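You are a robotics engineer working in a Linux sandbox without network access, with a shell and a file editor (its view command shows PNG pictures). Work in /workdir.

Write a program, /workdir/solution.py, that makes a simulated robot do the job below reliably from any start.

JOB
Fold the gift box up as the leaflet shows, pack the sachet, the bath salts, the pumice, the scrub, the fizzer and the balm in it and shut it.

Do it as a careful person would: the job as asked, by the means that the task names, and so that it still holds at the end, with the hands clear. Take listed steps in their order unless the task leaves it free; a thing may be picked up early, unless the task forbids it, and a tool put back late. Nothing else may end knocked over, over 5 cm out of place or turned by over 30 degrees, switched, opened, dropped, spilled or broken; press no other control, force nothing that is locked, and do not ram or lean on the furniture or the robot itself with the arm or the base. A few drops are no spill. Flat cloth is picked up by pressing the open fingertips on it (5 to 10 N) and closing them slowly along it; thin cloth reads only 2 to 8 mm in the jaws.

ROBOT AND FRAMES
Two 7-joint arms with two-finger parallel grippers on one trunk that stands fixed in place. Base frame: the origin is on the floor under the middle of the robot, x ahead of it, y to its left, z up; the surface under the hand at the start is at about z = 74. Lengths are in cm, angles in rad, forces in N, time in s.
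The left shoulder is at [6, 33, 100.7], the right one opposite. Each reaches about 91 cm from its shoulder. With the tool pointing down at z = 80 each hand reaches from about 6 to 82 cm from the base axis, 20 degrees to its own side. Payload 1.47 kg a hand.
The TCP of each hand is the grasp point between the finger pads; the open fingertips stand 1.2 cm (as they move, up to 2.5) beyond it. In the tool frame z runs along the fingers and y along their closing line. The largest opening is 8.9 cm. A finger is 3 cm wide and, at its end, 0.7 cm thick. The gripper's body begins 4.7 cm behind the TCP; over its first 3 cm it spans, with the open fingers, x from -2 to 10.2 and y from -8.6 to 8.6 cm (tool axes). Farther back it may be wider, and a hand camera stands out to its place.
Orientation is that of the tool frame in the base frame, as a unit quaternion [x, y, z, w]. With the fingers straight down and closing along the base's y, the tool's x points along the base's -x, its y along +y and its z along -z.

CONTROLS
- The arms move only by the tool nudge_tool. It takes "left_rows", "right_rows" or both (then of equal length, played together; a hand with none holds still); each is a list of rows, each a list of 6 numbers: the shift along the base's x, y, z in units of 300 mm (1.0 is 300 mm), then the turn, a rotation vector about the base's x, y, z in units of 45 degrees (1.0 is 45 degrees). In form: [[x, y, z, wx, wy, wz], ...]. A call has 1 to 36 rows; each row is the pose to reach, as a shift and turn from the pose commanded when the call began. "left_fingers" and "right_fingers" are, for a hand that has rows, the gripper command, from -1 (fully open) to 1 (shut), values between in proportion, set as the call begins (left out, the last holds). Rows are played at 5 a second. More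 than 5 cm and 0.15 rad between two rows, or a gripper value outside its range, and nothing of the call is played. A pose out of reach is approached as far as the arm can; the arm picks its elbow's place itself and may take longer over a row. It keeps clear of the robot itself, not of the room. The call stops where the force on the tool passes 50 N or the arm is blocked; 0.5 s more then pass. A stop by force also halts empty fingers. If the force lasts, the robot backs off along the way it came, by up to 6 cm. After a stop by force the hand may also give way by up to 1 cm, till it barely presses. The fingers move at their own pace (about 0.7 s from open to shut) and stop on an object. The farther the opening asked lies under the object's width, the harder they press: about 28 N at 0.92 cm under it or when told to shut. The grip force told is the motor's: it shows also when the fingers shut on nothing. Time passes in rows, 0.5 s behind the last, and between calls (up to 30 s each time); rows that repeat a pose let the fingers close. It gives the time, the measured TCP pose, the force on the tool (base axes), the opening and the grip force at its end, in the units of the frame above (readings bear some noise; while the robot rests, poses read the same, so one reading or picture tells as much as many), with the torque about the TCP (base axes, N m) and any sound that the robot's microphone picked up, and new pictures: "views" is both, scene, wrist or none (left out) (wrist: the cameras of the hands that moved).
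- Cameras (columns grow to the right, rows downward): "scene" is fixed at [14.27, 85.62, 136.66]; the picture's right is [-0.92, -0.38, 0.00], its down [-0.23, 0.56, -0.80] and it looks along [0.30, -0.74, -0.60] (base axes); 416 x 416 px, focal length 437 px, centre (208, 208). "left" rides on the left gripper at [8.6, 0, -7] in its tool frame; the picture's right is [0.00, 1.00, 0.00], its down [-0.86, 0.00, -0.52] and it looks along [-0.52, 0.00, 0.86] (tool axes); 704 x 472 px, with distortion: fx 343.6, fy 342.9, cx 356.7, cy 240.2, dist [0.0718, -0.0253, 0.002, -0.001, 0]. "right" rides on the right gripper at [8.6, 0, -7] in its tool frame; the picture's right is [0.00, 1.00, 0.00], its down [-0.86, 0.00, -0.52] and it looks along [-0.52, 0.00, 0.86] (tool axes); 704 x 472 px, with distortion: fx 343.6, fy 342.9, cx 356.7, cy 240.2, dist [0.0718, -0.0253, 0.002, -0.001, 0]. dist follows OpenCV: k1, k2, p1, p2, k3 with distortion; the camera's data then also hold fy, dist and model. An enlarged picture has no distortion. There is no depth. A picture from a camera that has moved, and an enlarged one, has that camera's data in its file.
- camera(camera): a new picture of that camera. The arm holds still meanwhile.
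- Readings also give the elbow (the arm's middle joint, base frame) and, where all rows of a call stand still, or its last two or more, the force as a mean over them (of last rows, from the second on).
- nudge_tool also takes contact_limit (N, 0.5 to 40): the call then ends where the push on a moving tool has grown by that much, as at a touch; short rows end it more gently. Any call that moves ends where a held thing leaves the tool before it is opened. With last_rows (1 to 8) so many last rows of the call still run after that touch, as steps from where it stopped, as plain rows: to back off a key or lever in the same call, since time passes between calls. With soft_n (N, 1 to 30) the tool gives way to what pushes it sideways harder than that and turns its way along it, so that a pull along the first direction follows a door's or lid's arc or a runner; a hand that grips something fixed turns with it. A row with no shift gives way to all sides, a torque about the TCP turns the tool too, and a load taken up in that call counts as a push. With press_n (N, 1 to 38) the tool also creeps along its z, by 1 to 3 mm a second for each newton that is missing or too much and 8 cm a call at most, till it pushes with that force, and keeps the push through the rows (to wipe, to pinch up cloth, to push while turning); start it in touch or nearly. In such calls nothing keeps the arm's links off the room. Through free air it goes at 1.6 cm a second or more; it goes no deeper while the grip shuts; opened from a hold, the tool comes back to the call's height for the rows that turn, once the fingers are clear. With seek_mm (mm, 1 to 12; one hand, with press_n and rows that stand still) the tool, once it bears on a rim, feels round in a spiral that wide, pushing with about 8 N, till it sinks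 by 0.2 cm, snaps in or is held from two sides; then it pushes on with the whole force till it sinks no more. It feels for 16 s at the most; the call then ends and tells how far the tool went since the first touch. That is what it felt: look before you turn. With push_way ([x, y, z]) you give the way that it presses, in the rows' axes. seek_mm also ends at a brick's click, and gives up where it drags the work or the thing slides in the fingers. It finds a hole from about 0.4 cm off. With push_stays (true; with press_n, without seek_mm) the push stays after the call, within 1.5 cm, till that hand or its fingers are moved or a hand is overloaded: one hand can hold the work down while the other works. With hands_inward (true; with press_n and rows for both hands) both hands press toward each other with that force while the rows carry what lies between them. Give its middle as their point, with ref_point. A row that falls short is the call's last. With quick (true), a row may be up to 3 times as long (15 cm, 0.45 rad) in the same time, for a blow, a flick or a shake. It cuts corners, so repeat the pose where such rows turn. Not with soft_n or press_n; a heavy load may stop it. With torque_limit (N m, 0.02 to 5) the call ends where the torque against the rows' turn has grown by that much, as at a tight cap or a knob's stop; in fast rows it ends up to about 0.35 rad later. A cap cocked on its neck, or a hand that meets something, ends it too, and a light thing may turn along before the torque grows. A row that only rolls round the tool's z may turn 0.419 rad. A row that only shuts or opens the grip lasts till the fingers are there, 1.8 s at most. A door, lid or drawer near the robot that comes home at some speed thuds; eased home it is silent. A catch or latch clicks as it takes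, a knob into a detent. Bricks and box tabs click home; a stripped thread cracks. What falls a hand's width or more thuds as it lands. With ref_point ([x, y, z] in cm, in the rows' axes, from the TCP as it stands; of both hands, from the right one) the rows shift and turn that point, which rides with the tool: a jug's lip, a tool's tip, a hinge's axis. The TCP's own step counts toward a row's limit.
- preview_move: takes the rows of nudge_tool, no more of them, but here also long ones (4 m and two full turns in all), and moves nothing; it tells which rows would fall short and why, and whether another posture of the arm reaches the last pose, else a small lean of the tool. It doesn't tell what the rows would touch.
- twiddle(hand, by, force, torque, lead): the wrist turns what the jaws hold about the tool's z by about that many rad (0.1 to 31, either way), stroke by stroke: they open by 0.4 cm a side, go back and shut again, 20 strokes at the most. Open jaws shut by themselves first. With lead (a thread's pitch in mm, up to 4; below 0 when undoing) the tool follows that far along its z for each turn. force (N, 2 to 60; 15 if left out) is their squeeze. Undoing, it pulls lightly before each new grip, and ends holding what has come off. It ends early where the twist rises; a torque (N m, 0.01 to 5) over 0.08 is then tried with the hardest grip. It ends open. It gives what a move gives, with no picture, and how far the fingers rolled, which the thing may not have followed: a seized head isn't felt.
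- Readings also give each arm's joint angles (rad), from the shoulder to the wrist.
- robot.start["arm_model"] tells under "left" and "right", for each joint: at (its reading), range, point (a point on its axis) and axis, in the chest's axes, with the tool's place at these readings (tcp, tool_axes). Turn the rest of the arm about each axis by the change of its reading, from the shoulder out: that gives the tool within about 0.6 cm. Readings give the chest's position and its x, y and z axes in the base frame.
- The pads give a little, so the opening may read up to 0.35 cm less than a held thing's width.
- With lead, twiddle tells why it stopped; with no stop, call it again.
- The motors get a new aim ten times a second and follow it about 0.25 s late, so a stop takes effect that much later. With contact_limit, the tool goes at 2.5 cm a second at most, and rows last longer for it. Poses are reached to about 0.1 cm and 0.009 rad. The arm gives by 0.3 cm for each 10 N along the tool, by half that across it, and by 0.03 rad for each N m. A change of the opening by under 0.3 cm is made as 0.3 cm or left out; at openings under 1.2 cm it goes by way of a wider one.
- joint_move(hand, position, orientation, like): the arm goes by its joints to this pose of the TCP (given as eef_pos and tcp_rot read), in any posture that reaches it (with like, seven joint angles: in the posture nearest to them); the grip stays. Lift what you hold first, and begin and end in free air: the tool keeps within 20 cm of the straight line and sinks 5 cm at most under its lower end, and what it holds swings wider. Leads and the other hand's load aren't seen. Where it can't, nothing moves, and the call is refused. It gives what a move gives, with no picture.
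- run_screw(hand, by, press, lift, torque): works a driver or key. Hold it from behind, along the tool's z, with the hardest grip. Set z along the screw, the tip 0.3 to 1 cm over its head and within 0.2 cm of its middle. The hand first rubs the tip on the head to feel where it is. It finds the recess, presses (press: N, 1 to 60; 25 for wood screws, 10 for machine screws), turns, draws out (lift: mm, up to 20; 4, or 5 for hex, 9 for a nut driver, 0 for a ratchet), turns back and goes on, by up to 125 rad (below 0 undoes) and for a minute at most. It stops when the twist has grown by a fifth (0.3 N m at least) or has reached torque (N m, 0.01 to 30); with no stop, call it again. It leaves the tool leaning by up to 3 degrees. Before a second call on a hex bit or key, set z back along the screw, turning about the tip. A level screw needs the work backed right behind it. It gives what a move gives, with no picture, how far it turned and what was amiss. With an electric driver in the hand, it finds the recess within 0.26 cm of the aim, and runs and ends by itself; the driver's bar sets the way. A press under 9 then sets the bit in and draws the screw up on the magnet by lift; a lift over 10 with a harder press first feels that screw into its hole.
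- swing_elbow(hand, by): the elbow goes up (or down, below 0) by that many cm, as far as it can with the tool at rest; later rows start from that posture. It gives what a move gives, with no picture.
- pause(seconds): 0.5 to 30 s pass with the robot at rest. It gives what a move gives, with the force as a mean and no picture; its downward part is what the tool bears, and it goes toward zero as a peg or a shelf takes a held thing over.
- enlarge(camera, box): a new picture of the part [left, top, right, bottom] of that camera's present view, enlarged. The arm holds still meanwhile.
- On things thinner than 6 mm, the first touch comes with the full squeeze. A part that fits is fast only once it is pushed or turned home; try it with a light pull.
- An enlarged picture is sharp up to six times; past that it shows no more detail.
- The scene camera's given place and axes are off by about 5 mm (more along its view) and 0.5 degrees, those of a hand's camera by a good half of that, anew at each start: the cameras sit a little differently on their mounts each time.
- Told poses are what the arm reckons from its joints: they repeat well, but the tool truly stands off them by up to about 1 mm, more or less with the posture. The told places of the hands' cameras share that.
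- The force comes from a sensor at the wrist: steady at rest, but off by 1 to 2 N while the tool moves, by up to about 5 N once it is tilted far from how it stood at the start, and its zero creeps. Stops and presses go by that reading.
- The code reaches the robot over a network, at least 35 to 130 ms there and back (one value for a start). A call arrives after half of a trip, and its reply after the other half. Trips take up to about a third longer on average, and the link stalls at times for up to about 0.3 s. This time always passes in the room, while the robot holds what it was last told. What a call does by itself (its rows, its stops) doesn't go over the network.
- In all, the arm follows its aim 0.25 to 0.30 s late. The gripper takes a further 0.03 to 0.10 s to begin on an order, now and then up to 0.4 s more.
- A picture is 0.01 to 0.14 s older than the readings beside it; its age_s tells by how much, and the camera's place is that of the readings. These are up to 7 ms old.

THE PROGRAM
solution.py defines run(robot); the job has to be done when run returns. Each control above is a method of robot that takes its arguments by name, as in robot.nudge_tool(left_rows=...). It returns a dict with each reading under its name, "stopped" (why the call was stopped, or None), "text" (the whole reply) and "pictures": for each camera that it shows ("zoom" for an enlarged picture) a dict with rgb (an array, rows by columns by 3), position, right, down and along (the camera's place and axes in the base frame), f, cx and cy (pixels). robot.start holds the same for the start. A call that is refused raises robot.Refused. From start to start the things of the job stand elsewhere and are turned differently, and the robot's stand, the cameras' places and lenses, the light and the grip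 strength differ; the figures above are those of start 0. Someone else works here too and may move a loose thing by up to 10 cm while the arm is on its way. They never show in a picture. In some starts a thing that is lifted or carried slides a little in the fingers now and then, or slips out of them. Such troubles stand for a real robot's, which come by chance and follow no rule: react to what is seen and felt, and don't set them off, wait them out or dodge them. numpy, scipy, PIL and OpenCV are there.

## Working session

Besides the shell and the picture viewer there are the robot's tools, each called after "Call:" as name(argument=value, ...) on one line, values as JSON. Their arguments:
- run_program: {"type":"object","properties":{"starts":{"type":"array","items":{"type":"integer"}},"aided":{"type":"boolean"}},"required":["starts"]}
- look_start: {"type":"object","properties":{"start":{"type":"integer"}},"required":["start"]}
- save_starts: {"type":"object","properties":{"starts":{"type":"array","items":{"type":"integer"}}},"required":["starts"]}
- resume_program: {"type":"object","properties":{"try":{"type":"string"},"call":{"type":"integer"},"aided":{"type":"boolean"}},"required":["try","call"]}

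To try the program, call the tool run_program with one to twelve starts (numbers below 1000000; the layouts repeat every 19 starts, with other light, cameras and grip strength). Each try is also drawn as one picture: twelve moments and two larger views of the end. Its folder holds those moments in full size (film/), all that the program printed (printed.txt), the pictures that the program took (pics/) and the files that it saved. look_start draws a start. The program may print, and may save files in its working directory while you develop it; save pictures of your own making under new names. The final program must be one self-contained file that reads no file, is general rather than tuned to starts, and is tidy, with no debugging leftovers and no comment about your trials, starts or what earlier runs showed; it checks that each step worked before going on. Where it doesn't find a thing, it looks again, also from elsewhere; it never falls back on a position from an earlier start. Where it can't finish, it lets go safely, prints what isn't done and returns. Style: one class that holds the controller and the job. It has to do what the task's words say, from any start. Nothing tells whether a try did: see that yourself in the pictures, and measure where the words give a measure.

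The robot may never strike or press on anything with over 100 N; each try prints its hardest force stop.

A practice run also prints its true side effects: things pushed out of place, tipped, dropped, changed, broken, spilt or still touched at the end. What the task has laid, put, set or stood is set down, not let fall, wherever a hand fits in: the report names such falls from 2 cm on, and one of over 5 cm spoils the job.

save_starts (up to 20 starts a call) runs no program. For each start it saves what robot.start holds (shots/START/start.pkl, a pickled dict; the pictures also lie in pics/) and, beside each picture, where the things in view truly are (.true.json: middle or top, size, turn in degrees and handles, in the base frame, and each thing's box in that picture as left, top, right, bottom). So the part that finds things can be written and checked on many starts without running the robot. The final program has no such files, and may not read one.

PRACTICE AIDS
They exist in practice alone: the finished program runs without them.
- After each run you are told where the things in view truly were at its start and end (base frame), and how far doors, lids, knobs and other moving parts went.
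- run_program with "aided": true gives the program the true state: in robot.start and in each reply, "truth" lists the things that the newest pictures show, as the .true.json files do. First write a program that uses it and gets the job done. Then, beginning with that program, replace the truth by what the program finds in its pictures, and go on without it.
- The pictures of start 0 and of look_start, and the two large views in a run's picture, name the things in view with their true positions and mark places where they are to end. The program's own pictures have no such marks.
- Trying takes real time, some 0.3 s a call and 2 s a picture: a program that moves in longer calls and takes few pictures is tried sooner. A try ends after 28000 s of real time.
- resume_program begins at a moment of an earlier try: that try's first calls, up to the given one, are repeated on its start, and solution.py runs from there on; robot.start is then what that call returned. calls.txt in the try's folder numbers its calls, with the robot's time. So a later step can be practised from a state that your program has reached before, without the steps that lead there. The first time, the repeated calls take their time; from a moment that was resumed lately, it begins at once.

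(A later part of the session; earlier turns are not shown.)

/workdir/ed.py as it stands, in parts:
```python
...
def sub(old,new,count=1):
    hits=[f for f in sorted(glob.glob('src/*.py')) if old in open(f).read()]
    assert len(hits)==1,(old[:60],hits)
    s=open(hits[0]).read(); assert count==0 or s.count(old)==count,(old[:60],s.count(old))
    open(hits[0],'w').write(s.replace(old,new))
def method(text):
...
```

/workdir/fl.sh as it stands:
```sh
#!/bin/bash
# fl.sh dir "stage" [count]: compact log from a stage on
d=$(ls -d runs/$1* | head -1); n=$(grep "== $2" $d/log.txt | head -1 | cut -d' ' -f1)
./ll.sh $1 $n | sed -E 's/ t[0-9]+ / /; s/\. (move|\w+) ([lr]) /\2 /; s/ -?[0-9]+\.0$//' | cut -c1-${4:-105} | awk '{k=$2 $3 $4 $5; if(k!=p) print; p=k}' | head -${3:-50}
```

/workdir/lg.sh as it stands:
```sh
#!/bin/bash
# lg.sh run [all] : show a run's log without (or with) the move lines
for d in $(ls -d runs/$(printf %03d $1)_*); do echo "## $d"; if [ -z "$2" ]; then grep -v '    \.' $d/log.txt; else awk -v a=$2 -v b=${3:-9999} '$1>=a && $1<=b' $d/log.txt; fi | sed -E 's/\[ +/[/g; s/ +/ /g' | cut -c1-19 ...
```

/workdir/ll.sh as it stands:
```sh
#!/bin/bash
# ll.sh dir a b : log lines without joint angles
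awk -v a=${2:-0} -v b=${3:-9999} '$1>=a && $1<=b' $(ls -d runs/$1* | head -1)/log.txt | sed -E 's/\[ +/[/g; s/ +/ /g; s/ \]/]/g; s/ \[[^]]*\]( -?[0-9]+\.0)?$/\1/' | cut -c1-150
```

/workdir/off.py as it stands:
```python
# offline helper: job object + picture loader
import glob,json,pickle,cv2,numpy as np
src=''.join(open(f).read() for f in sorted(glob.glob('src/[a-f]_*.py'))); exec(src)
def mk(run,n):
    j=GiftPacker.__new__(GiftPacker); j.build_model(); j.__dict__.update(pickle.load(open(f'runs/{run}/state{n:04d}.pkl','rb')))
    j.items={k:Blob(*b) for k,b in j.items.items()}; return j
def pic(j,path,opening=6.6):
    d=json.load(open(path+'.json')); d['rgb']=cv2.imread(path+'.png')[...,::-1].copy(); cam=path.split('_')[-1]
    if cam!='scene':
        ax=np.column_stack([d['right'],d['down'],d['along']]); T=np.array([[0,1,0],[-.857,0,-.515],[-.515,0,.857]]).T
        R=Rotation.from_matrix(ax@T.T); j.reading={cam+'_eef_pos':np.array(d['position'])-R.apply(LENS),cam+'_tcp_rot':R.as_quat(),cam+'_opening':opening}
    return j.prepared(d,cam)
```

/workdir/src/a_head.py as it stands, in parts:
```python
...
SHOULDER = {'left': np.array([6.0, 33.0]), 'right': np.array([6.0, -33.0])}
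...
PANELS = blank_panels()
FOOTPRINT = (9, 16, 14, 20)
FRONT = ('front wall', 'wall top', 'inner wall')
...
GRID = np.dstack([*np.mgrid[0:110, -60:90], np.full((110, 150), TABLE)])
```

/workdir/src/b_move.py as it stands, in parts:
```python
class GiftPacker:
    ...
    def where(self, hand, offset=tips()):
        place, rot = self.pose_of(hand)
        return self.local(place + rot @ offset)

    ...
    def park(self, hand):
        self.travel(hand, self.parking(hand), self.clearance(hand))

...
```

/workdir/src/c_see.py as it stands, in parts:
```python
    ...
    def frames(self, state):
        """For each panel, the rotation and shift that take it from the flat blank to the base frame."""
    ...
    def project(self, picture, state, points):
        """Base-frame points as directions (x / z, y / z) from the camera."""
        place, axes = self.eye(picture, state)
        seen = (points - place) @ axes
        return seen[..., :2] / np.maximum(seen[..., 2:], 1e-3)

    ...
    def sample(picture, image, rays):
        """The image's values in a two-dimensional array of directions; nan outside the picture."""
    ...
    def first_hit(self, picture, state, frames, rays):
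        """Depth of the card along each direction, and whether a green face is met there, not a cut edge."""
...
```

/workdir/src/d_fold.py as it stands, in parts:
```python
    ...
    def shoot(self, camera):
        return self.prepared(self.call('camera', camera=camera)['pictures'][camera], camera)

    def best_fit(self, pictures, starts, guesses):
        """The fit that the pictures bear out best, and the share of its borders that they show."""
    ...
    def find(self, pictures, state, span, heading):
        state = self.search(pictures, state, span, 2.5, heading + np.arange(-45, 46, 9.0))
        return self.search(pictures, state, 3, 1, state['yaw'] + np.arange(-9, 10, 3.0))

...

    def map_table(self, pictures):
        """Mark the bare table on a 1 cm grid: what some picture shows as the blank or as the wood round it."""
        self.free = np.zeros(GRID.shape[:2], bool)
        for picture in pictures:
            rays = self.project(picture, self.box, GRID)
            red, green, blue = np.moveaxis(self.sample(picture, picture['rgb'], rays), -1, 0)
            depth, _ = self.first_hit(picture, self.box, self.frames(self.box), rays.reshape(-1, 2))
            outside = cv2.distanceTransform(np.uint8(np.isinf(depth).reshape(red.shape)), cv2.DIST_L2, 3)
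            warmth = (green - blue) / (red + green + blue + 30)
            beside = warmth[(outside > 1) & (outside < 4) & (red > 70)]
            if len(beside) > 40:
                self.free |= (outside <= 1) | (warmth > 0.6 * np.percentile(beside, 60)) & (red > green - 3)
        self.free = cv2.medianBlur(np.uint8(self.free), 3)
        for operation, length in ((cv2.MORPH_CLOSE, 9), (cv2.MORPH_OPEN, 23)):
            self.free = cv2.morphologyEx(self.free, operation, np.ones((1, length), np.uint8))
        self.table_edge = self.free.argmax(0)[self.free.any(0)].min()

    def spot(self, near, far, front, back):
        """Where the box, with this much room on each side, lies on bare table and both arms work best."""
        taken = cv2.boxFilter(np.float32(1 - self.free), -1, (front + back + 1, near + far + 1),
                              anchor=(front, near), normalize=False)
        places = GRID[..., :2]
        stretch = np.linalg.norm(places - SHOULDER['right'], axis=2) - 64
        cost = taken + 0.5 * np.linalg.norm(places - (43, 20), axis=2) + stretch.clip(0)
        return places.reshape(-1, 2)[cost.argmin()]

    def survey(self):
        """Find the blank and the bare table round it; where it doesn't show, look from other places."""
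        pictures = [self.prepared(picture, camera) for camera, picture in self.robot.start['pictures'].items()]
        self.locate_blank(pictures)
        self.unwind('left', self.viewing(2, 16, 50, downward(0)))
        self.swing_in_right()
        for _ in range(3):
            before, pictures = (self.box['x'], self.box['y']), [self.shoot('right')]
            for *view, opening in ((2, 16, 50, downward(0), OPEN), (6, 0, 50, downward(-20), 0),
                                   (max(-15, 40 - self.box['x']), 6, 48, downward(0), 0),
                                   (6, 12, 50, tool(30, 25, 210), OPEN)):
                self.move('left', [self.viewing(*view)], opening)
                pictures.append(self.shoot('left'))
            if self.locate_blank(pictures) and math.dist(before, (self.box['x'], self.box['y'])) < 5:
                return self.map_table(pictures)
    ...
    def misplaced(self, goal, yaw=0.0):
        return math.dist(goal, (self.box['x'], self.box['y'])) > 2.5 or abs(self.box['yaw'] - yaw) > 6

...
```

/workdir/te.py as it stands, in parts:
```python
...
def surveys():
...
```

```bash
cd /workdir && cat > p.py <<'EOF'
from ed import *
method('''
    def map_table(self, pictures):
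        """Mark the bare table on a 1 cm grid: what some picture shows as the blank or as the wood round it.

        Parts of the floor can look like wood, so the table's near edge is judged by whole rows of the grid.
        """
        free, strips = np.zeros(GRID.shape[:2], bool), []
        for picture in pictures:
            rays = self.project(picture, self.box, GRID)
            red, green, blue = np.moveaxis(self.sample(picture, picture['rgb'], rays), -1, 0)
            depth, _ = self.first_hit(picture, self.box, self.frames(self.box), rays.reshape(-1, 2))
            outside = cv2.distanceTransform(np.uint8(np.isinf(depth).reshape(red.shape)), cv2.DIST_L2, 3)
            yellow, warmth = green - blue, (green - blue) / (red + green + blue + 30)
            beside = (outside > 1) & (outside < 4) & (red > 70)
            if beside.sum() > 40:
                free |= (outside <= 1) | (warmth > 0.6 * np.percentile(warmth[beside], 60)) & (red > green - 3)
                strips.append(np.where(outside > 1, yellow / np.percentile(yellow[beside], 60), 1)[:, 60:140])
        wood = np.ma.median(np.ma.masked_invalid(np.hstack(strips)), axis=1).filled(0) > 0.7
        self.table_edge = np.flatnonzero(~wood[:int(self.box['x'])]).max(initial=0) + 1
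        free[:self.table_edge] = False
        self.free = cv2.morphologyEx(cv2.medianBlur(np.uint8(free), 3), cv2.MORPH_CLOSE, np.ones((1, 9), np.uint8))

    def inspect(self, guesses=({},)):
        """Look at the box with each hand that is free, and search round about if it isn't where it was."""
        hands = [hand for hand in SHOULDER if hand not in self.busy]
        self.box.update(guesses[0])
        for _ in range(3):
            for hand in hands:
                self.park(hand)
            pictures = [self.shoot(hand) for hand in hands]
            state, share = self.best_fit(pictures, [self.box], guesses)
            if share < 0.65:
                found = self.find(pictures + [self.shoot('scene')], self.box, 15, self.box['yaw'])
                state, share = self.best_fit(pictures, [self.box, found], guesses)
            moved = self.misplaced((state['x'], state['y']), state['yaw'])
            if share > 0.25:
                self.box = state
            if share > 0.45 and not moved:
                return
        if share <= 0.25:
            raise RuntimeError('the box is not in sight')
''')
sub("FOOTPRINT = (9, 16, 14, 20)","FOOTPRINT = (10, 16, 14, 20)")
EOF
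python3 p.py && python3 - <<'EOF'
exec(open('/workdir/te.py').read().split("if __name__")[0])
for d,j,ps,e in surveys():
    j.map_table(ps); print(d[5:],e,j.table_edge,j.spot(16,18,22,35),j.spot(10,18,22,35),j.spot(*FOOTPRINT),end=' | ')
EOF
echo; ./fl.sh 086_start228 "the near wall" 60 | grep -E " l |look" | sed -n '4,16p' | cut -c1-80;  ./lg.sh 86 | awk '/start242/{f=1} f' | awk '/== packing the balm/{f=1} f' | grep -v SWING | sed -E 's/ t[0-9]+ / /; s/ fwr.*//' | cut -c1-70 | head -50
```

```text
067_start190 18 19 [36. 20.] [36. 20.] [39. 20.] | 067_start191 47 48 [64. 22.] [58. 22.] [58. 14.] | 067_start193 38 38 [54. 24.] [48. 24.] [48. 16.] | 067_start195 27 25 [44. 19.] [43. 19.] [43. 19.] | 067_start198 47 48 [64. 21.] [58. 21.] [58. 13.] | 067_start204 18.7 18 [39. 20.] [39. 20.] [42. 20.] | 080_start209 18 18 [36. 20.] [36. 20.] [39. 20.] | 080_start210 47 46 [66. 21.] [60. 21.] [60. 13.] | 080_start212 38 38 [54. 24.] [48. 24.] [48. 16.] | 080_start214 27 23 [44. 19.] [43. 19.] [43. 19.] | 080_start217 47 48 [66. 22.] [60. 22.] [60. 14.] | 080_start223 18.7 18 [39. 22.] [39. 22.] [41. 20.] | 086_start228 18 18 [36. 20.] [36. 20.] [39. 20.] | 086_start230 28 33 [49. 16.] [43. 19.] [43. 19.] | 086_start232 33 33 [49. 15.] [43. 19.] [43. 19.] | 086_start234 38 38 [54. 18.] [48. 18.] [48. 15.] | 086_start236 47 48 [64. 21.] [58. 21.] [58. 13.] | 086_start242 18.7 18 [38. 20.] [38. 20.] [41. 20.] | 
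85 l [-10.64 -2.99 11.52] [-0.1 -0.1 0.4] 8.89 g0
86 l [-10.64 -2.99 4.] [0.1 0.3 0.1] 8.89 g0
87 look6 l 51/63 36.45 20.19 0.1 e(-0.1 0.1 0.1)
88 l [-10.51 -2.95 -0.19] [0.3 0.2 -0.3] 8.89 g0
89 l [-10.56 -2.97 -0.91] [0. 0.4 0.] 8.89 g0
90 l [-10.51 -3.03 -0.99] [-1. 0.8 4.7] 8.89 g0
91 l [-9.55 -2.92 -1.02] [-11.3 -0.6 6.] 8.93 g1
92 l [-8.99 -2.75 0.23] [-10.3 0.3 -1.4] 8.93 g0
93 l [-6.21 -2.96 2.93] [-0.2 0.2 -0.2] 8.89 g0
94 l [-11.46 -2.99 6.53] [-0.2 -0.1 -0.3] 8.89 g0
95 look7 l 71/77 37.19 20.53 -0.3 e(-0.0 0.2 0.7) nw7/3
96 l [-12.43 -3.39 10.54] [-0.2 -0. -0.2] 8.89 g0
97 l [-12.43 -3.43 14.54] [-0.5 0.2 -0.1] 8.89 g0
566 == packing the balm
566 grip [20. 0. 0.]
573 sight balm [36.9 -27.7] 227 e [0. 0.1] 0
593 look45 lr 423/439 40.94 20.00 -0.2 e(-0.1 -0.0 -0.2)
593 grip [20. 0. 0.]
599 sight balm [37.4 -33.7] 221 e [0.1 0.1] 0
599 grip [9. 0. 0.]
604 sight balm [37.3 -33.8] 250 e [0. 0.] 0
613 look46 r 24/30 40.82 19.97 -0.1 e(-0.2 -0.0 -0.1)
613 slot [4.9 -3.4]
615 STOP stopped in row 1 (right hand): the force on the tool changed 
620 sight balm [46. 16.5] 227 e [0.1 0. ] 0
624 sight sachet [41.4 17.5] 204 e [0.1 -0. ] 0
624 sight bath salts [40.6 23.3] 223 e [0. -0.1] 0
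624 sight pumice [36.1 17.5] 249 e [-9.7 -4. ] 0
624 sight fizzer [35.5 23.5] 242 e [-0.1 -0.2] 0
624 sight balm [46. 16.5] 209 e [0.1 -0. ] 0
630 sight scrub [37.3 -17.4] 241 e [1.1 -35. ] 0
630 == packing the sachet
630 == packing the bath salts
630 == packing the pumice
630 == packing the scrub
630 grip [37. 0. 0.]
635 sight scrub False False
637 sight scrub False False
639 sight scrub False False
677 look47 lr 429/443 40.94 20.03 -0.1 e(-0.1 0.0 -0.1)
687 sight scrub [45.2 21.3] 192 e [9. 3.7] 0
687 grip [104. 0. 0.]
694 sight scrub [45.9 21.6] 191 e [9.7 4. ] 0
696 STOP stopped in row 1 (right hand): the force on the tool changed 
712 look48 lr 428/443 41.03 20.03 -0.1 e(-0.1 0.0 -0.1)
712 == packing the fizzer
712 == packing the balm
716 sight sachet [41.4 17.5] 225 e [0. -0.1] 0
716 sight bath salts [40.8 23.3] 246 e [0.1 -0.1] 0
716 sight pumice [45.3 21.3] 224 e [-0.6 -0.3] 0
716 sight scrub [36.3 17.5] 262 e [0. -0.1] 0
716 sight fizzer [35.7 23.5] 262 e [0.1 -0.2] 0
716 sight balm [46.3 16.7] 227 e [0.3 0.1] 0
716 == shutting the lid
722 look49 r 194/194 41.03 19.94 -0.2 e(-0.1 -0.1 -0.2)
746 look50 lr 311/313 41.13 19.63 -0.0 e(-0.1 0.0 -0.0)
```

```bash
cd /workdir && for d in runs/086_start2{28,42,30,32,34}; do grep -h " slot " $d/log.txt | sed -E 's/.*slot //; s/ +/ /g' | tr '\n' ' '; echo; done; ./ll.sh 086_start228 | awk '/== packing the sachet/{f=1} /== packing the bath/{f=0} f' | grep -E "sight|STOP" | cut -c1-70; ./ll.sh 086_start242 | awk '/== packing the pumice/{f=1} /== packing the scrub/{f=0} f' | grep -E "sight|slot|look" | head -5 | sed -E 's/fwr.* iw[0-9/]+//'; grep -h "sight bath" runs/086_start242/log.txt | head -3
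```

```text
[ 0.2 -2.5] [-0.3 3.4] [5.2 3.1] [-5.2 -2.4] [ 5.4 -2.8] [-5.5 3.4] 
[ 0.2 -2.5] [-0.3 3.4] [5.2 3.5] [-5.2 -2.4] [-5.4 3.6] [ 4.9 -3.4] 
[ 0.2 -2.5] [-0.3 3.4] [5.2 3.1] [-5.2 -2.4] [ 5.4 -3.2] [-5.5 3.4] 
[ 0.2 -2.5] [-0.3 3.4] [5.2 3.1] [-5.2 -2.4] [ 5.4 -3.2] [-5.5 3.4] 
[ 0.2 -2.5] [-0.3 3.4] [5.2 3.1] [-5.2 -2.4] [ 5.4 -3.2] [-5.5 3.4] 
484 t762 sight sachet [53. -29.8] 170 e [0. -0.1] 1
486 t766 STOP stopped in row 1 (right hand): the force on the tool cha
507 t787 sight sachet [49.2 -28.5] 180 e [-0. -0.] 0
514 t793 sight sachet [49. -28.4] 195 e [-0.2 0.1] 0
528 t818 STOP stopped in row 2 (right hand): the force on the tool cha
533 t823 sight sachet [39.1 17.9] 236 e [0.1 0.1] 0
503 t805 sight pumice [28.1 -29.8] 164 e [-0.2 -0.1] 0
511 t818 look42 r 31/36 40.87 19.98 -0.2 e(-0.1 -0.0 -0.2)  bw27 l24/21 fl53/56 nw91 nfe85/90 nbe88 nwg101 fw88 ffe84/90 fbe85 fw
511 t818 slot
518 t831 sight pumice [46. 21.5] 164 e [0.2 -0.] 0
451 t730 sight bath salts [ 38.8 -36.5] 199 e [0.1 0. ] 0
479 t769 sight bath salts [ 38.6 -36.6] 161 e [-0.1 -0.1] 1
496 t797 sight bath salts [40.5 23.3] 227 e [-0.1 -0.1] 0
```

```bash
cd /workdir && grep -E "^(49[6-9]|50[3-9]|51[0-8]) " runs/086_start242/log.txt | grep -v look | sed -E 's/\[ +/[/g; s/ +/ /g; s/ t[0-9]+ / /' | cut -c1-125
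```

```text
496 sight bath salts [40.5 23.3] 227 e [-0.1 -0.1] 0
496 == packing the pumice
496 grip [8. 0. -15.]
497 . move r [-0.29 3.37 12.7 ] [0.3 -0.2 0.5] 3.93 g0 [-1.5 -1.2 1.7 1.1 1.2 1.6 0.6] -5.0
498 . move r [-4.41 -14.44 12.33] [0.3 -0.3 0.7] 6.6 g0 [-1.1 -1.1 1.5 1.9 1.1 1.5 0.1] -8.0
499 . move r [-8.44 -32.13 11.99] [0.3 -0.1 0.7] 6.6 g0 [-0.9 -1. 1.3 2.4 0.9 1.5 -0.3] -11.0
503 sight pumice [28.1 -29.8] 164 e [-0.2 -0.1] 0
504 . move r [-12.64 -49.74 4.31] [0.4 0.4 0.8] 6.6 g0 [-1.1 -0.9 1.3 2.8 0.9 1.2 -0.7] -11.0
505 . move r [-12.58 -49.79 1.37] [0. 0.1 0.8] 6.6 g0 [-1.1 -0.8 1.4 2.8 0.9 1.1 -0.7] -12.0
506 . move r [-12.58 -49.8 1.37] [-0. 0.1 1.1] 4.08 g16 [-1.1 -0.8 1.4 2.8 0.9 1.1 -0.7] -12.0
507 . move r [-12.61 -49.8 4.7 ] [0.2 0. 0.7] 4.08 g17 [-1. -0.9 1.3 2.8 0.8 1.2 -0.7] -12.0
508 . move r [-6.29 -31.88 4.63] [0.4 -0.2 0.5] 4.08 g16 [-1.1 -0.9 1.6 2.3 1. 1.3 -0.2] -10.0
509 . move r [0.09 -14. 4.6 ] [0.8 0.3 0.8] 4.08 g16 [-1.5 -1. 1.9 1.7 1.1 1.5 0.1] -7.0
510 . move r [0.1 -13.98 7.37] [0.4 0.4 0.5] 4.08 g16 [-1.5 -1. 1.9 1.7 1. 1.5 0.2] -7.0
511 slot [5.2 3.5]
512 . move r [4.77 1.59 7.38] [-0.1 0.5 1.2] 4.08 g16 [-2.1 -1.4 2.1 0.3 1.1 1.8 0.7] -11.0
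512 SHORT right 4.24 [-2.147, -1.365, 2.142, 0.335, 1.148, 1.785, 0.737]
513 STOP stopped in row 4 (right hand): the force on the tool changed by as much as was asked; the commanded pose now l
513 . move r [4.74 1.53 1. ] [0.4 0. 1.7] 4.08 g15 [-2. -1.4 2.1 0.6 1.2 1.6 0.6] -8.0
514 . move r [4.74 1.53 1. ] [0.4 0.1 1.4] 4.96 g0 [-2. -1.4 2.1 0.6 1.2 1.6 0.6] -8.0
515 . move r [5.77 1.42 4.92] [0. 0. 1.] 4.96 g0 [-2.1 -1.4 2.2 0.4 1.1 1.7 0.7] -11.0
515 SHORT right 4.0 [-2.147, -1.391, 2.171, 0.361, 1.121, 1.731, 0.712]
516 . move r [5.51 1.25 7.9 ] [0.1 0.1 0.7] 4.96 g0 [-2.1 -1.3 2.4 0.5 0.9 1.7 0.7] -10.0
516 SHORT right 1.09 [-2.136, -1.276, 2.407, 0.459, 0.874, 1.702, 0.712]
517 . move r [5.52 1.24 7.89] [0.1 0.1 0.7] 4.96 g0 [-2.1 -1.3 2.4 0.5 0.9 1.7 0.7] -10.0
518 sight pumice [46. 21.5] 164 e [0.2 -0. ] 0
518 == packing the scrub
518 grip [-3. 0. -12.]
```

```bash
cd /workdir && wc -l src/*.py && cat src/a_head.py src/b_move.py
```

```text
  131 src/a_head.py
  218 src/b_move.py
  183 src/c_see.py
  454 src/d_fold.py
  125 src/dev.py
  234 src/e_pack.py
  109 src/f_job.py
 1454 total
"""Fold the gift box, pack the six toiletries into it and shut it.

Lengths are in cm and angles in degrees. The box frame has its origin on the table under the middle of the
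base panel, x pointing away from the robot and y toward the lid. Every crease is folded past its final
angle and held, since card springs back, and every step is checked by fitting a model of the card to the
hand cameras' pictures.
"""
import contextlib
import math
from collections import namedtuple

import cv2
import numpy as np
from scipy.spatial.transform import Rotation

TABLE = 74.0
CARD = 0.3
SHOULDER = {'left': np.array([6.0, 33.0]), 'right': np.array([6.0, -33.0])}
HOME = np.array([40, -6, TABLE + 30])
OPEN = 8.89
PAD = 0.6
LENS = (8.6, 0, -7)
NEAR, FAR = -1, 1
SIDE = {NEAR: 'near', FAR: 'far'}


def vec(*values):
    return np.array(values, float)


def sin(angle):
    return math.sin(math.radians(angle))


def cos(angle):
    return math.cos(math.radians(angle))


def wrap(angle, period=360):
    return (angle + period / 2) % period - period / 2


def turn(axis, angle):
    return cv2.Rodrigues(vec(*axis) * math.radians(angle))[0]


def yawed(angle):
    return turn((0, 0, 1), angle)


def spin_between(first, last):
    return Rotation.from_matrix(last[1] @ first[1].T).as_rotvec(degrees=True)


def between(first, last, count):
    """Evenly spaced poses (place, orientation) from one pose on to another."""
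    return [(first[0] + (last[0] - first[0]) * t, turn(spin_between(first, last), t) @ first[1])
            for t in np.arange(1, count + 1) / count]


def tool(camera, lean=0, toward=0):
    """Fingers down with the hand camera at the azimuth `camera`, then the wrist leant `toward` an azimuth."""
    return turn((-sin(toward), cos(toward), 0), lean) @ yawed(camera) @ np.diag([1.0, -1, -1])


def downward(camera):
    """The orientation in which the hand camera, at this azimuth, looks straight down."""
    return tool(camera, 31, camera + 180)


def pointing(way, camera):
    """Fingers along `way`, with the hand camera as nearly toward `camera` as it can be."""
    z = vec(*way) / np.linalg.norm(way)
    y = np.cross(z, camera)
    y /= np.linalg.norm(y)
    return np.column_stack([np.cross(y, z), y, z])


def tips(opening=0.0):
    """The point between the fingertips, in the tool frame; they swing on arcs as the jaws close."""
    return vec(0, 0, math.sqrt(5.5 ** 2 - (opening / 2 - 0.9) ** 2) - 3.0)


def fingertip(rot, side, opening=0.0, back=False):
    """The end of the pad, or of the back, of the finger that lies toward `side`."""
    return tips(opening) + (0, np.sign(rot[:, 1] @ side) * (opening / 2 + PAD * back), 0)


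def girth(rot, way, opening=0.0):
    """How far the fingertips' corners stand out along a direction from the point between them."""
    return 1.6 * abs(rot[:, 0] @ way) + (PAD + opening / 2) * abs(rot[:, 1] @ way)


def blank_panels():
    """The flat blank: name -> (parent, point on the crease, direction away from it, convex outline)."""
    def band(y0, y1, half0, half1):
        return [(-half0, y0), (half0, y0), (half1, y1), (-half1, y1)]

    panels = {'base': (None, (0, 0), (0, 1), band(-8.15, 8.15, 9.65, 9.65)),
              'front wall': ('base', (0, -8.15), (0, -1), band(-8.15, -12.95, 9.85, 9.85)),
              'wall top': ('front wall', (0, -12.95), (0, -1), band(-12.95, -13.65, 9.6, 9.6)),
              'inner wall': ('wall top', (0, -13.65), (0, -1), band(-13.65, -18.35, 9.4, 9.1)),
              'back wall': ('base', (0, 8.15), (0, 1), band(8.15, 12.95, 9.7, 9.7)),
              'lid': ('back wall', (0, 12.95), (0, 1), band(12.95, 28.3, 9.2, 9.2)),
              'flap': ('lid', (0, 28.3), (0, 1), band(28.3, 32.3, 8.6, 7.5))}
    for k, side in SIDE.items():
        wall = side + ' wall'
        panels[wall] = ('base', (9.65 * k, 0), (k, 0),
                        [(9.65 * k, -7.85), (14.47 * k, -7.85), (14.47 * k, 7.85), (9.65 * k, 7.85)])
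        for end, e, tip in (('front', -1, 13.9), ('back', 1, 13.4)):
            ear = [(10, 7.85), (14.3, 7.85), (14.3, tip - 2), (13.3, tip), (10, tip)]
            panels[f'{side} {end} ear'] = (wall, (0, 7.8 * e), (0, e), [(x * k, y * e) for x, y in ear])
        wing = [(9.18 + d, 13.6 + 0.27 * d * d) for d in range(5)] + [(13.2, 26.2), (9.18, 27.7)]
        panels[side + ' wing'] = ('lid', (9.18 * k, 0), (k, 0), [(x * k, y) for x, y in wing])
    return panels


PANELS = blank_panels()
FOOTPRINT = (10, 16, 14, 20)
FRONT = ('front wall', 'wall top', 'inner wall')
LID = ('back wall', 'lid', 'flap')
Item = namedtuple('Item', 'length width tint slot')
Blob = namedtuple('Blob', 'place heading brightness')
# The tint is (log red / green, log blue / green); the slot is the item's place in the box frame.
ITEMS = {'sachet': Item(5.6, 3.8, (0.18, 0.4), (0.2, -2.5)),
         'bath salts': Item(5.8, 3.0, (-0.36, 0.2), (-0.3, 3.4)),
         'pumice': Item(4.2, 4.2, (-0.08, -0.03), (5.2, 3.1)),
         'scrub': Item(4.2, 4.2, (-0.08, -0.03), (-5.2, -2.4)),
         'fizzer': Item(3.8, 3.8, (0.48, 0.22), (5.4, -2.8)),
         'balm': Item(3.6, 3.6, (0.06, -0.85), (-5.5, 3.4))}
GRID = np.dstack([*np.mgrid[0:110, -60:90], np.full((110, 150), TABLE)])


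class GiftPacker:
    def __init__(self, robot):
        self.robot = robot
        self.reading = robot.start
        self.aim = {hand: self.pose_of(hand) for hand in SHOULDER}
        self.box = {**dict.fromkeys(PANELS, 0.0), 'x': 0.0, 'y': 0.0, 'yaw': 0.0}
        self.busy = set()
        self.clicks = 0
        self.outcomes = []
        self.items = {}
        self.load = None
        self.build_model()

    # Moving the hands

    def call(self, control, **arguments):
        reply = getattr(self.robot, control)(**arguments)
        if 'left_eef_pos' in reply:
            self.reading = reply
        self.clicks += str(reply.get('heard')).count('click')
        return reply

    def pose_of(self, hand):
        return vec(*self.reading[hand + '_eef_pos']), Rotation.from_quat(self.reading[hand + '_tcp_rot']).as_matrix()

    def sync(self, hand):
        self.aim[hand] = self.pose_of(hand)

    def at(self, point, rot, offset=tips()):
        """The pose that puts `offset` of the tool on a point of the box frame, with `rot` in the box frame."""
        axes = yawed(self.box['yaw'])
        return vec(self.box['x'], self.box['y'], TABLE) + axes @ (vec(*point) - rot @ offset), axes @ rot

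    def local(self, point):
        return yawed(-self.box['yaw']) @ (point - vec(self.box['x'], self.box['y'], TABLE))

    def viewing(self, x, y, height, rot):
        """The pose that puts the hand camera at this offset from the box, along the robot's own axes."""
        return vec(self.box['x'] + x, self.box['y'] + y, TABLE + height) - rot @ LENS, rot

    def where(self, hand, offset=tips()):
        place, rot = self.pose_of(hand)
        return self.local(place + rot @ offset)

    def force(self, hand):
        """The force on the tool in the box frame."""
        force = self.reading.get(hand + '_mean force', self.reading[hand + '_contact_force'])
        return yawed(-self.box['yaw']) @ force

    def eased(self, hand, point, rot):
        """The orientation, leant toward or away from the shoulder as far as the arm's reach asks for."""
        x, y, _ = self.local(vec(*SHOULDER[hand], TABLE)) - vec(*point) + 27 * rot[:, 2]
        distance = math.hypot(x, y)
        excess = np.clip(distance - np.clip(distance, 26, 68), -9, 13)
        return turn((-y / distance, x / distance, 0), math.degrees(math.asin(excess / 27))) @ rot

    def move(self, hand, poses, opening=None, step=3.0, hold=1, **options):
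        """Go through the poses in straight lines and rest for `hold` rows; tells if a touch ended the move."""
        path = [self.aim[hand]]
        for pose in poses:
            count = max(np.linalg.norm(pose[0] - path[-1][0]) / step, np.linalg.norm(spin_between(path[-1], pose)) / 8)
            path += between(path[-1], pose, max(1, math.ceil(count)))
        path = path[1:] + path[-1:] * hold
        if opening is not None:
            options[hand + '_fingers'] = 1 - 2 * opening / OPEN
        while path:
            rows = []
            for pose in path[:36]:
                spin = spin_between(self.aim[hand], pose)
                if np.linalg.norm(spin) > 165:
                    break
                rows.append([*((pose[0] - self.aim[hand][0]) / 30).tolist(), *(spin / 45).tolist()])
            stopped = self.call('nudge_tool', **{hand + '_rows': rows}, **options)['stopped']
            if stopped:
                self.sync(hand)
                if 'changed by' in stopped:
                    return True
                if self.load or 'held thing' not in stopped:
                    raise RuntimeError(stopped)
                gaps = [self.gap(hand, pose) for pose in path[:len(rows)]]
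                return self.move(hand, path[int(np.argmin(gaps)):], step=step, hold=0, **options)
            self.aim[hand], path = path[len(rows) - 1], path[len(rows):]
            if 'press_n' not in options and self.gap(hand) > 0.5 + 0.1 * np.linalg.norm(self.force(hand)):
                self.sync(hand)
        return False

    def gap(self, hand, pose=None):
        """How far the tool is from a pose, or from its aim, with the turn counted over a finger's length."""
        (place, rot), (goal, goal_rot) = self.pose_of(hand), pose or self.aim[hand]
        return np.linalg.norm(place - goal) + 5 * Rotation.from_matrix(rot @ goal_rot.T).magnitude()

    def shift(self, hand, way, **options):
        place, rot = self.aim[hand]
        return self.move(hand, [(place + way, rot)], **options)

    def jaws(self, hand, opening):
        self.move(hand, [], opening, hold=4)
        return self.reading[hand + '_opening']

    def travel(self, hand, pose, height, opening=None):
        """Go to a pose by way of the given height of the TCP over the table."""
        (start, first), (end, rot) = self.aim[hand], pose
        if self.gap(hand, pose) > 2:
            up, over = (vec(*place[:2], max(place[2], TABLE + height)) for place in (start, end))
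            self.move(hand, [(up, first)], step=4, hold=0)
            self.glide(hand, (over, rot), opening)
        self.move(hand, [pose], opening)
        if self.gap(hand, pose) > 1.5:
            raise RuntimeError(f'the {hand} hand does not get to its place')

    def glide(self, hand, pose, opening=None, step=4):
        """Move through free air; the elbow swings with the tool, so the right one is put back on the way."""
        if hand == 'left':
            return self.move(hand, [pose], opening, step=step, hold=0)
        self.tuck_elbow()
        start = self.aim[hand]
        count = max(np.linalg.norm(spin_between(start, pose)) / 40, math.dist(start[0], pose[0]) / 20)
        for stage in between(start, pose, max(math.ceil(count), 1)):
            self.move(hand, [stage], opening, step=step, hold=0)
            self.tuck_elbow()

    def tuck_elbow(self):
        """Keep the right elbow swung inward, away from the wall at that end of the table."""
        (place, rot), shoulder = self.pose_of('right'), vec(*SHOULDER['right'], 100.7)
        axis = pointing(place - 24 * rot[:, 2] - shoulder, (0, 0, 1))
        up, outward, _ = (self.reading['right_elbow'] - shoulder) @ axis
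        swivel = math.degrees(math.atan2(-outward, up))
        if swivel < 3 and not self.load:
            self.move('right', [(vec(*place[:2], HOME[2]), rot), (HOME, rot)])
            self.unwind('right', (HOME, tool(0)))
        elif 3 < swivel < 40 or swivel > 75:
            self.call('swing_elbow', hand='right', by=(math.hypot(up, outward) * cos(58) - up) * axis[2, 0])

    def unwind(self, hand, pose):
        """Go to a pose high over the table with the wrist untwisted.

        The left elbow is kept up; the right one is kept inward, away from the wall at that end of the table.
        """
        place, rot = pose
        x, y = place[:2] - SHOULDER[hand]
        heading = math.atan2(y, x)
        roll = wrap(math.atan2(rot[1, 0], rot[0, 0]) - heading, 2 * math.pi)
        like = {'left': [-heading, 0.0, 0.0, 1.7, 0.0, 1.3, roll],
                'right': [heading - 2.0, -0.7, 1.7, 1.9, 0.7, 1.3, -roll - 0.6]}[hand]
        for _ in range(3):
            stopped = self.call('joint_move', hand=hand, position=place.tolist(),
                                orientation=Rotation.from_matrix(rot).as_quat().tolist(), like=like)['stopped']
            self.sync(hand)
            if not stopped:
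                return
            self.shift(hand, vec(-5, 4, 2))
        raise RuntimeError(stopped)

    def swing_in_right(self):
        """Bring the right hand to the table; from out beside the robot it comes in over its shoulder."""
        (place, rot), axis = self.aim['right'], vec(*SHOULDER['right'], 0)
        x, y, z = place - axis
        if y < -0.6 * abs(x):
            self.move('right', [(axis + (-2, 0.9 * y, z + 6), rot)], 0)
            self.move('right', [(axis + (-2, -12, 127), rot), (axis + (-4, 9, 127), rot)])
            self.unwind('right', (axis + (-4, 12, 127), tool(0)))
        self.unwind('right', (HOME, tool(0)))

    def press(self, hand, force, poses=(), hold=5, **options):
        self.move(hand, poses, hold=hold, press_n=force, push_way=[0, 0, -1], **options)

    def lift_off(self, hand, height=8):
        """Rise from a press, during which the aim has crept by an unknown amount."""
        top = self.pose_of(hand)[0][2] + height
        self.call('nudge_tool', **{hand + '_rows': [[0, 0, z / 30, 0, 0, 0] for z in (1, 2.5, 4, 4, 4)]})
        self.sync(hand)
        self.shift(hand, vec(0, 0, top - self.aim[hand][0][2]))
        self.busy.discard(hand)

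    def lid_is_up(self):
        return self.box['back wall'] + self.box['lid'] > 11

    def clearance(self, hand):
        """The height at which a hand may cross the box; the right one never comes near the raised lid."""
        top = self.rims(self.frames(self.box))[:, 2].max() - TABLE
        return max(14, top + 5) if hand == 'left' else 14

    def park(self, hand):
        self.travel(hand, self.parking(hand), self.clearance(hand))

    def parking(self, hand):
        """Where a hand is out of the other's way and its camera sees the box."""
        if hand == 'right':
            return self.viewing(min(15, 72 - self.box['x']), -20, 28, tool(0, 8 + max(self.box['x'] - 50, 0), -90))
        return self.viewing(*((7, 22, 42) if self.lid_is_up() else (5, 11, 32)), tool(0, 15, 180))

    def approach(self, hand, point, rot, offset, opening):
        """Hover at a point of the box frame, and follow the box if it is seen to have moved."""
        for last in (False, False, True):
            self.travel(hand, self.at(point, rot, offset), self.clearance(hand), opening)
            if not self.look(hand) and not last:
                before = self.at(point, rot, offset)
                self.inspect()
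                if np.linalg.norm(before[0] - self.at(point, rot, offset)[0]) < 1:
                    return self.travel(hand, self.at(point, rot, offset), self.clearance(hand))
            elif self.gap(hand, self.at(point, rot, offset)) < 1.2:
                return
        raise RuntimeError('the box does not keep its place')

    def hold(self, hand, x, y, rot, opening, force):
        """Pin the card to the table with the fingertips."""
        low = CARD + girth(rot, (0, 0, 1), opening)
        self.approach(hand, (x, y, 10), rot, tips(opening), opening)
        self.move(hand, [self.at((x, y, low + 0.3), rot, tips(opening))], step=2)
        self.busy.add(hand)
        self.press(hand, 9, hold=4)
        self.press(hand, force, hold=6, push_stays=True)

    def wait(self, seconds):
        self.call('pause', seconds=seconds)
```

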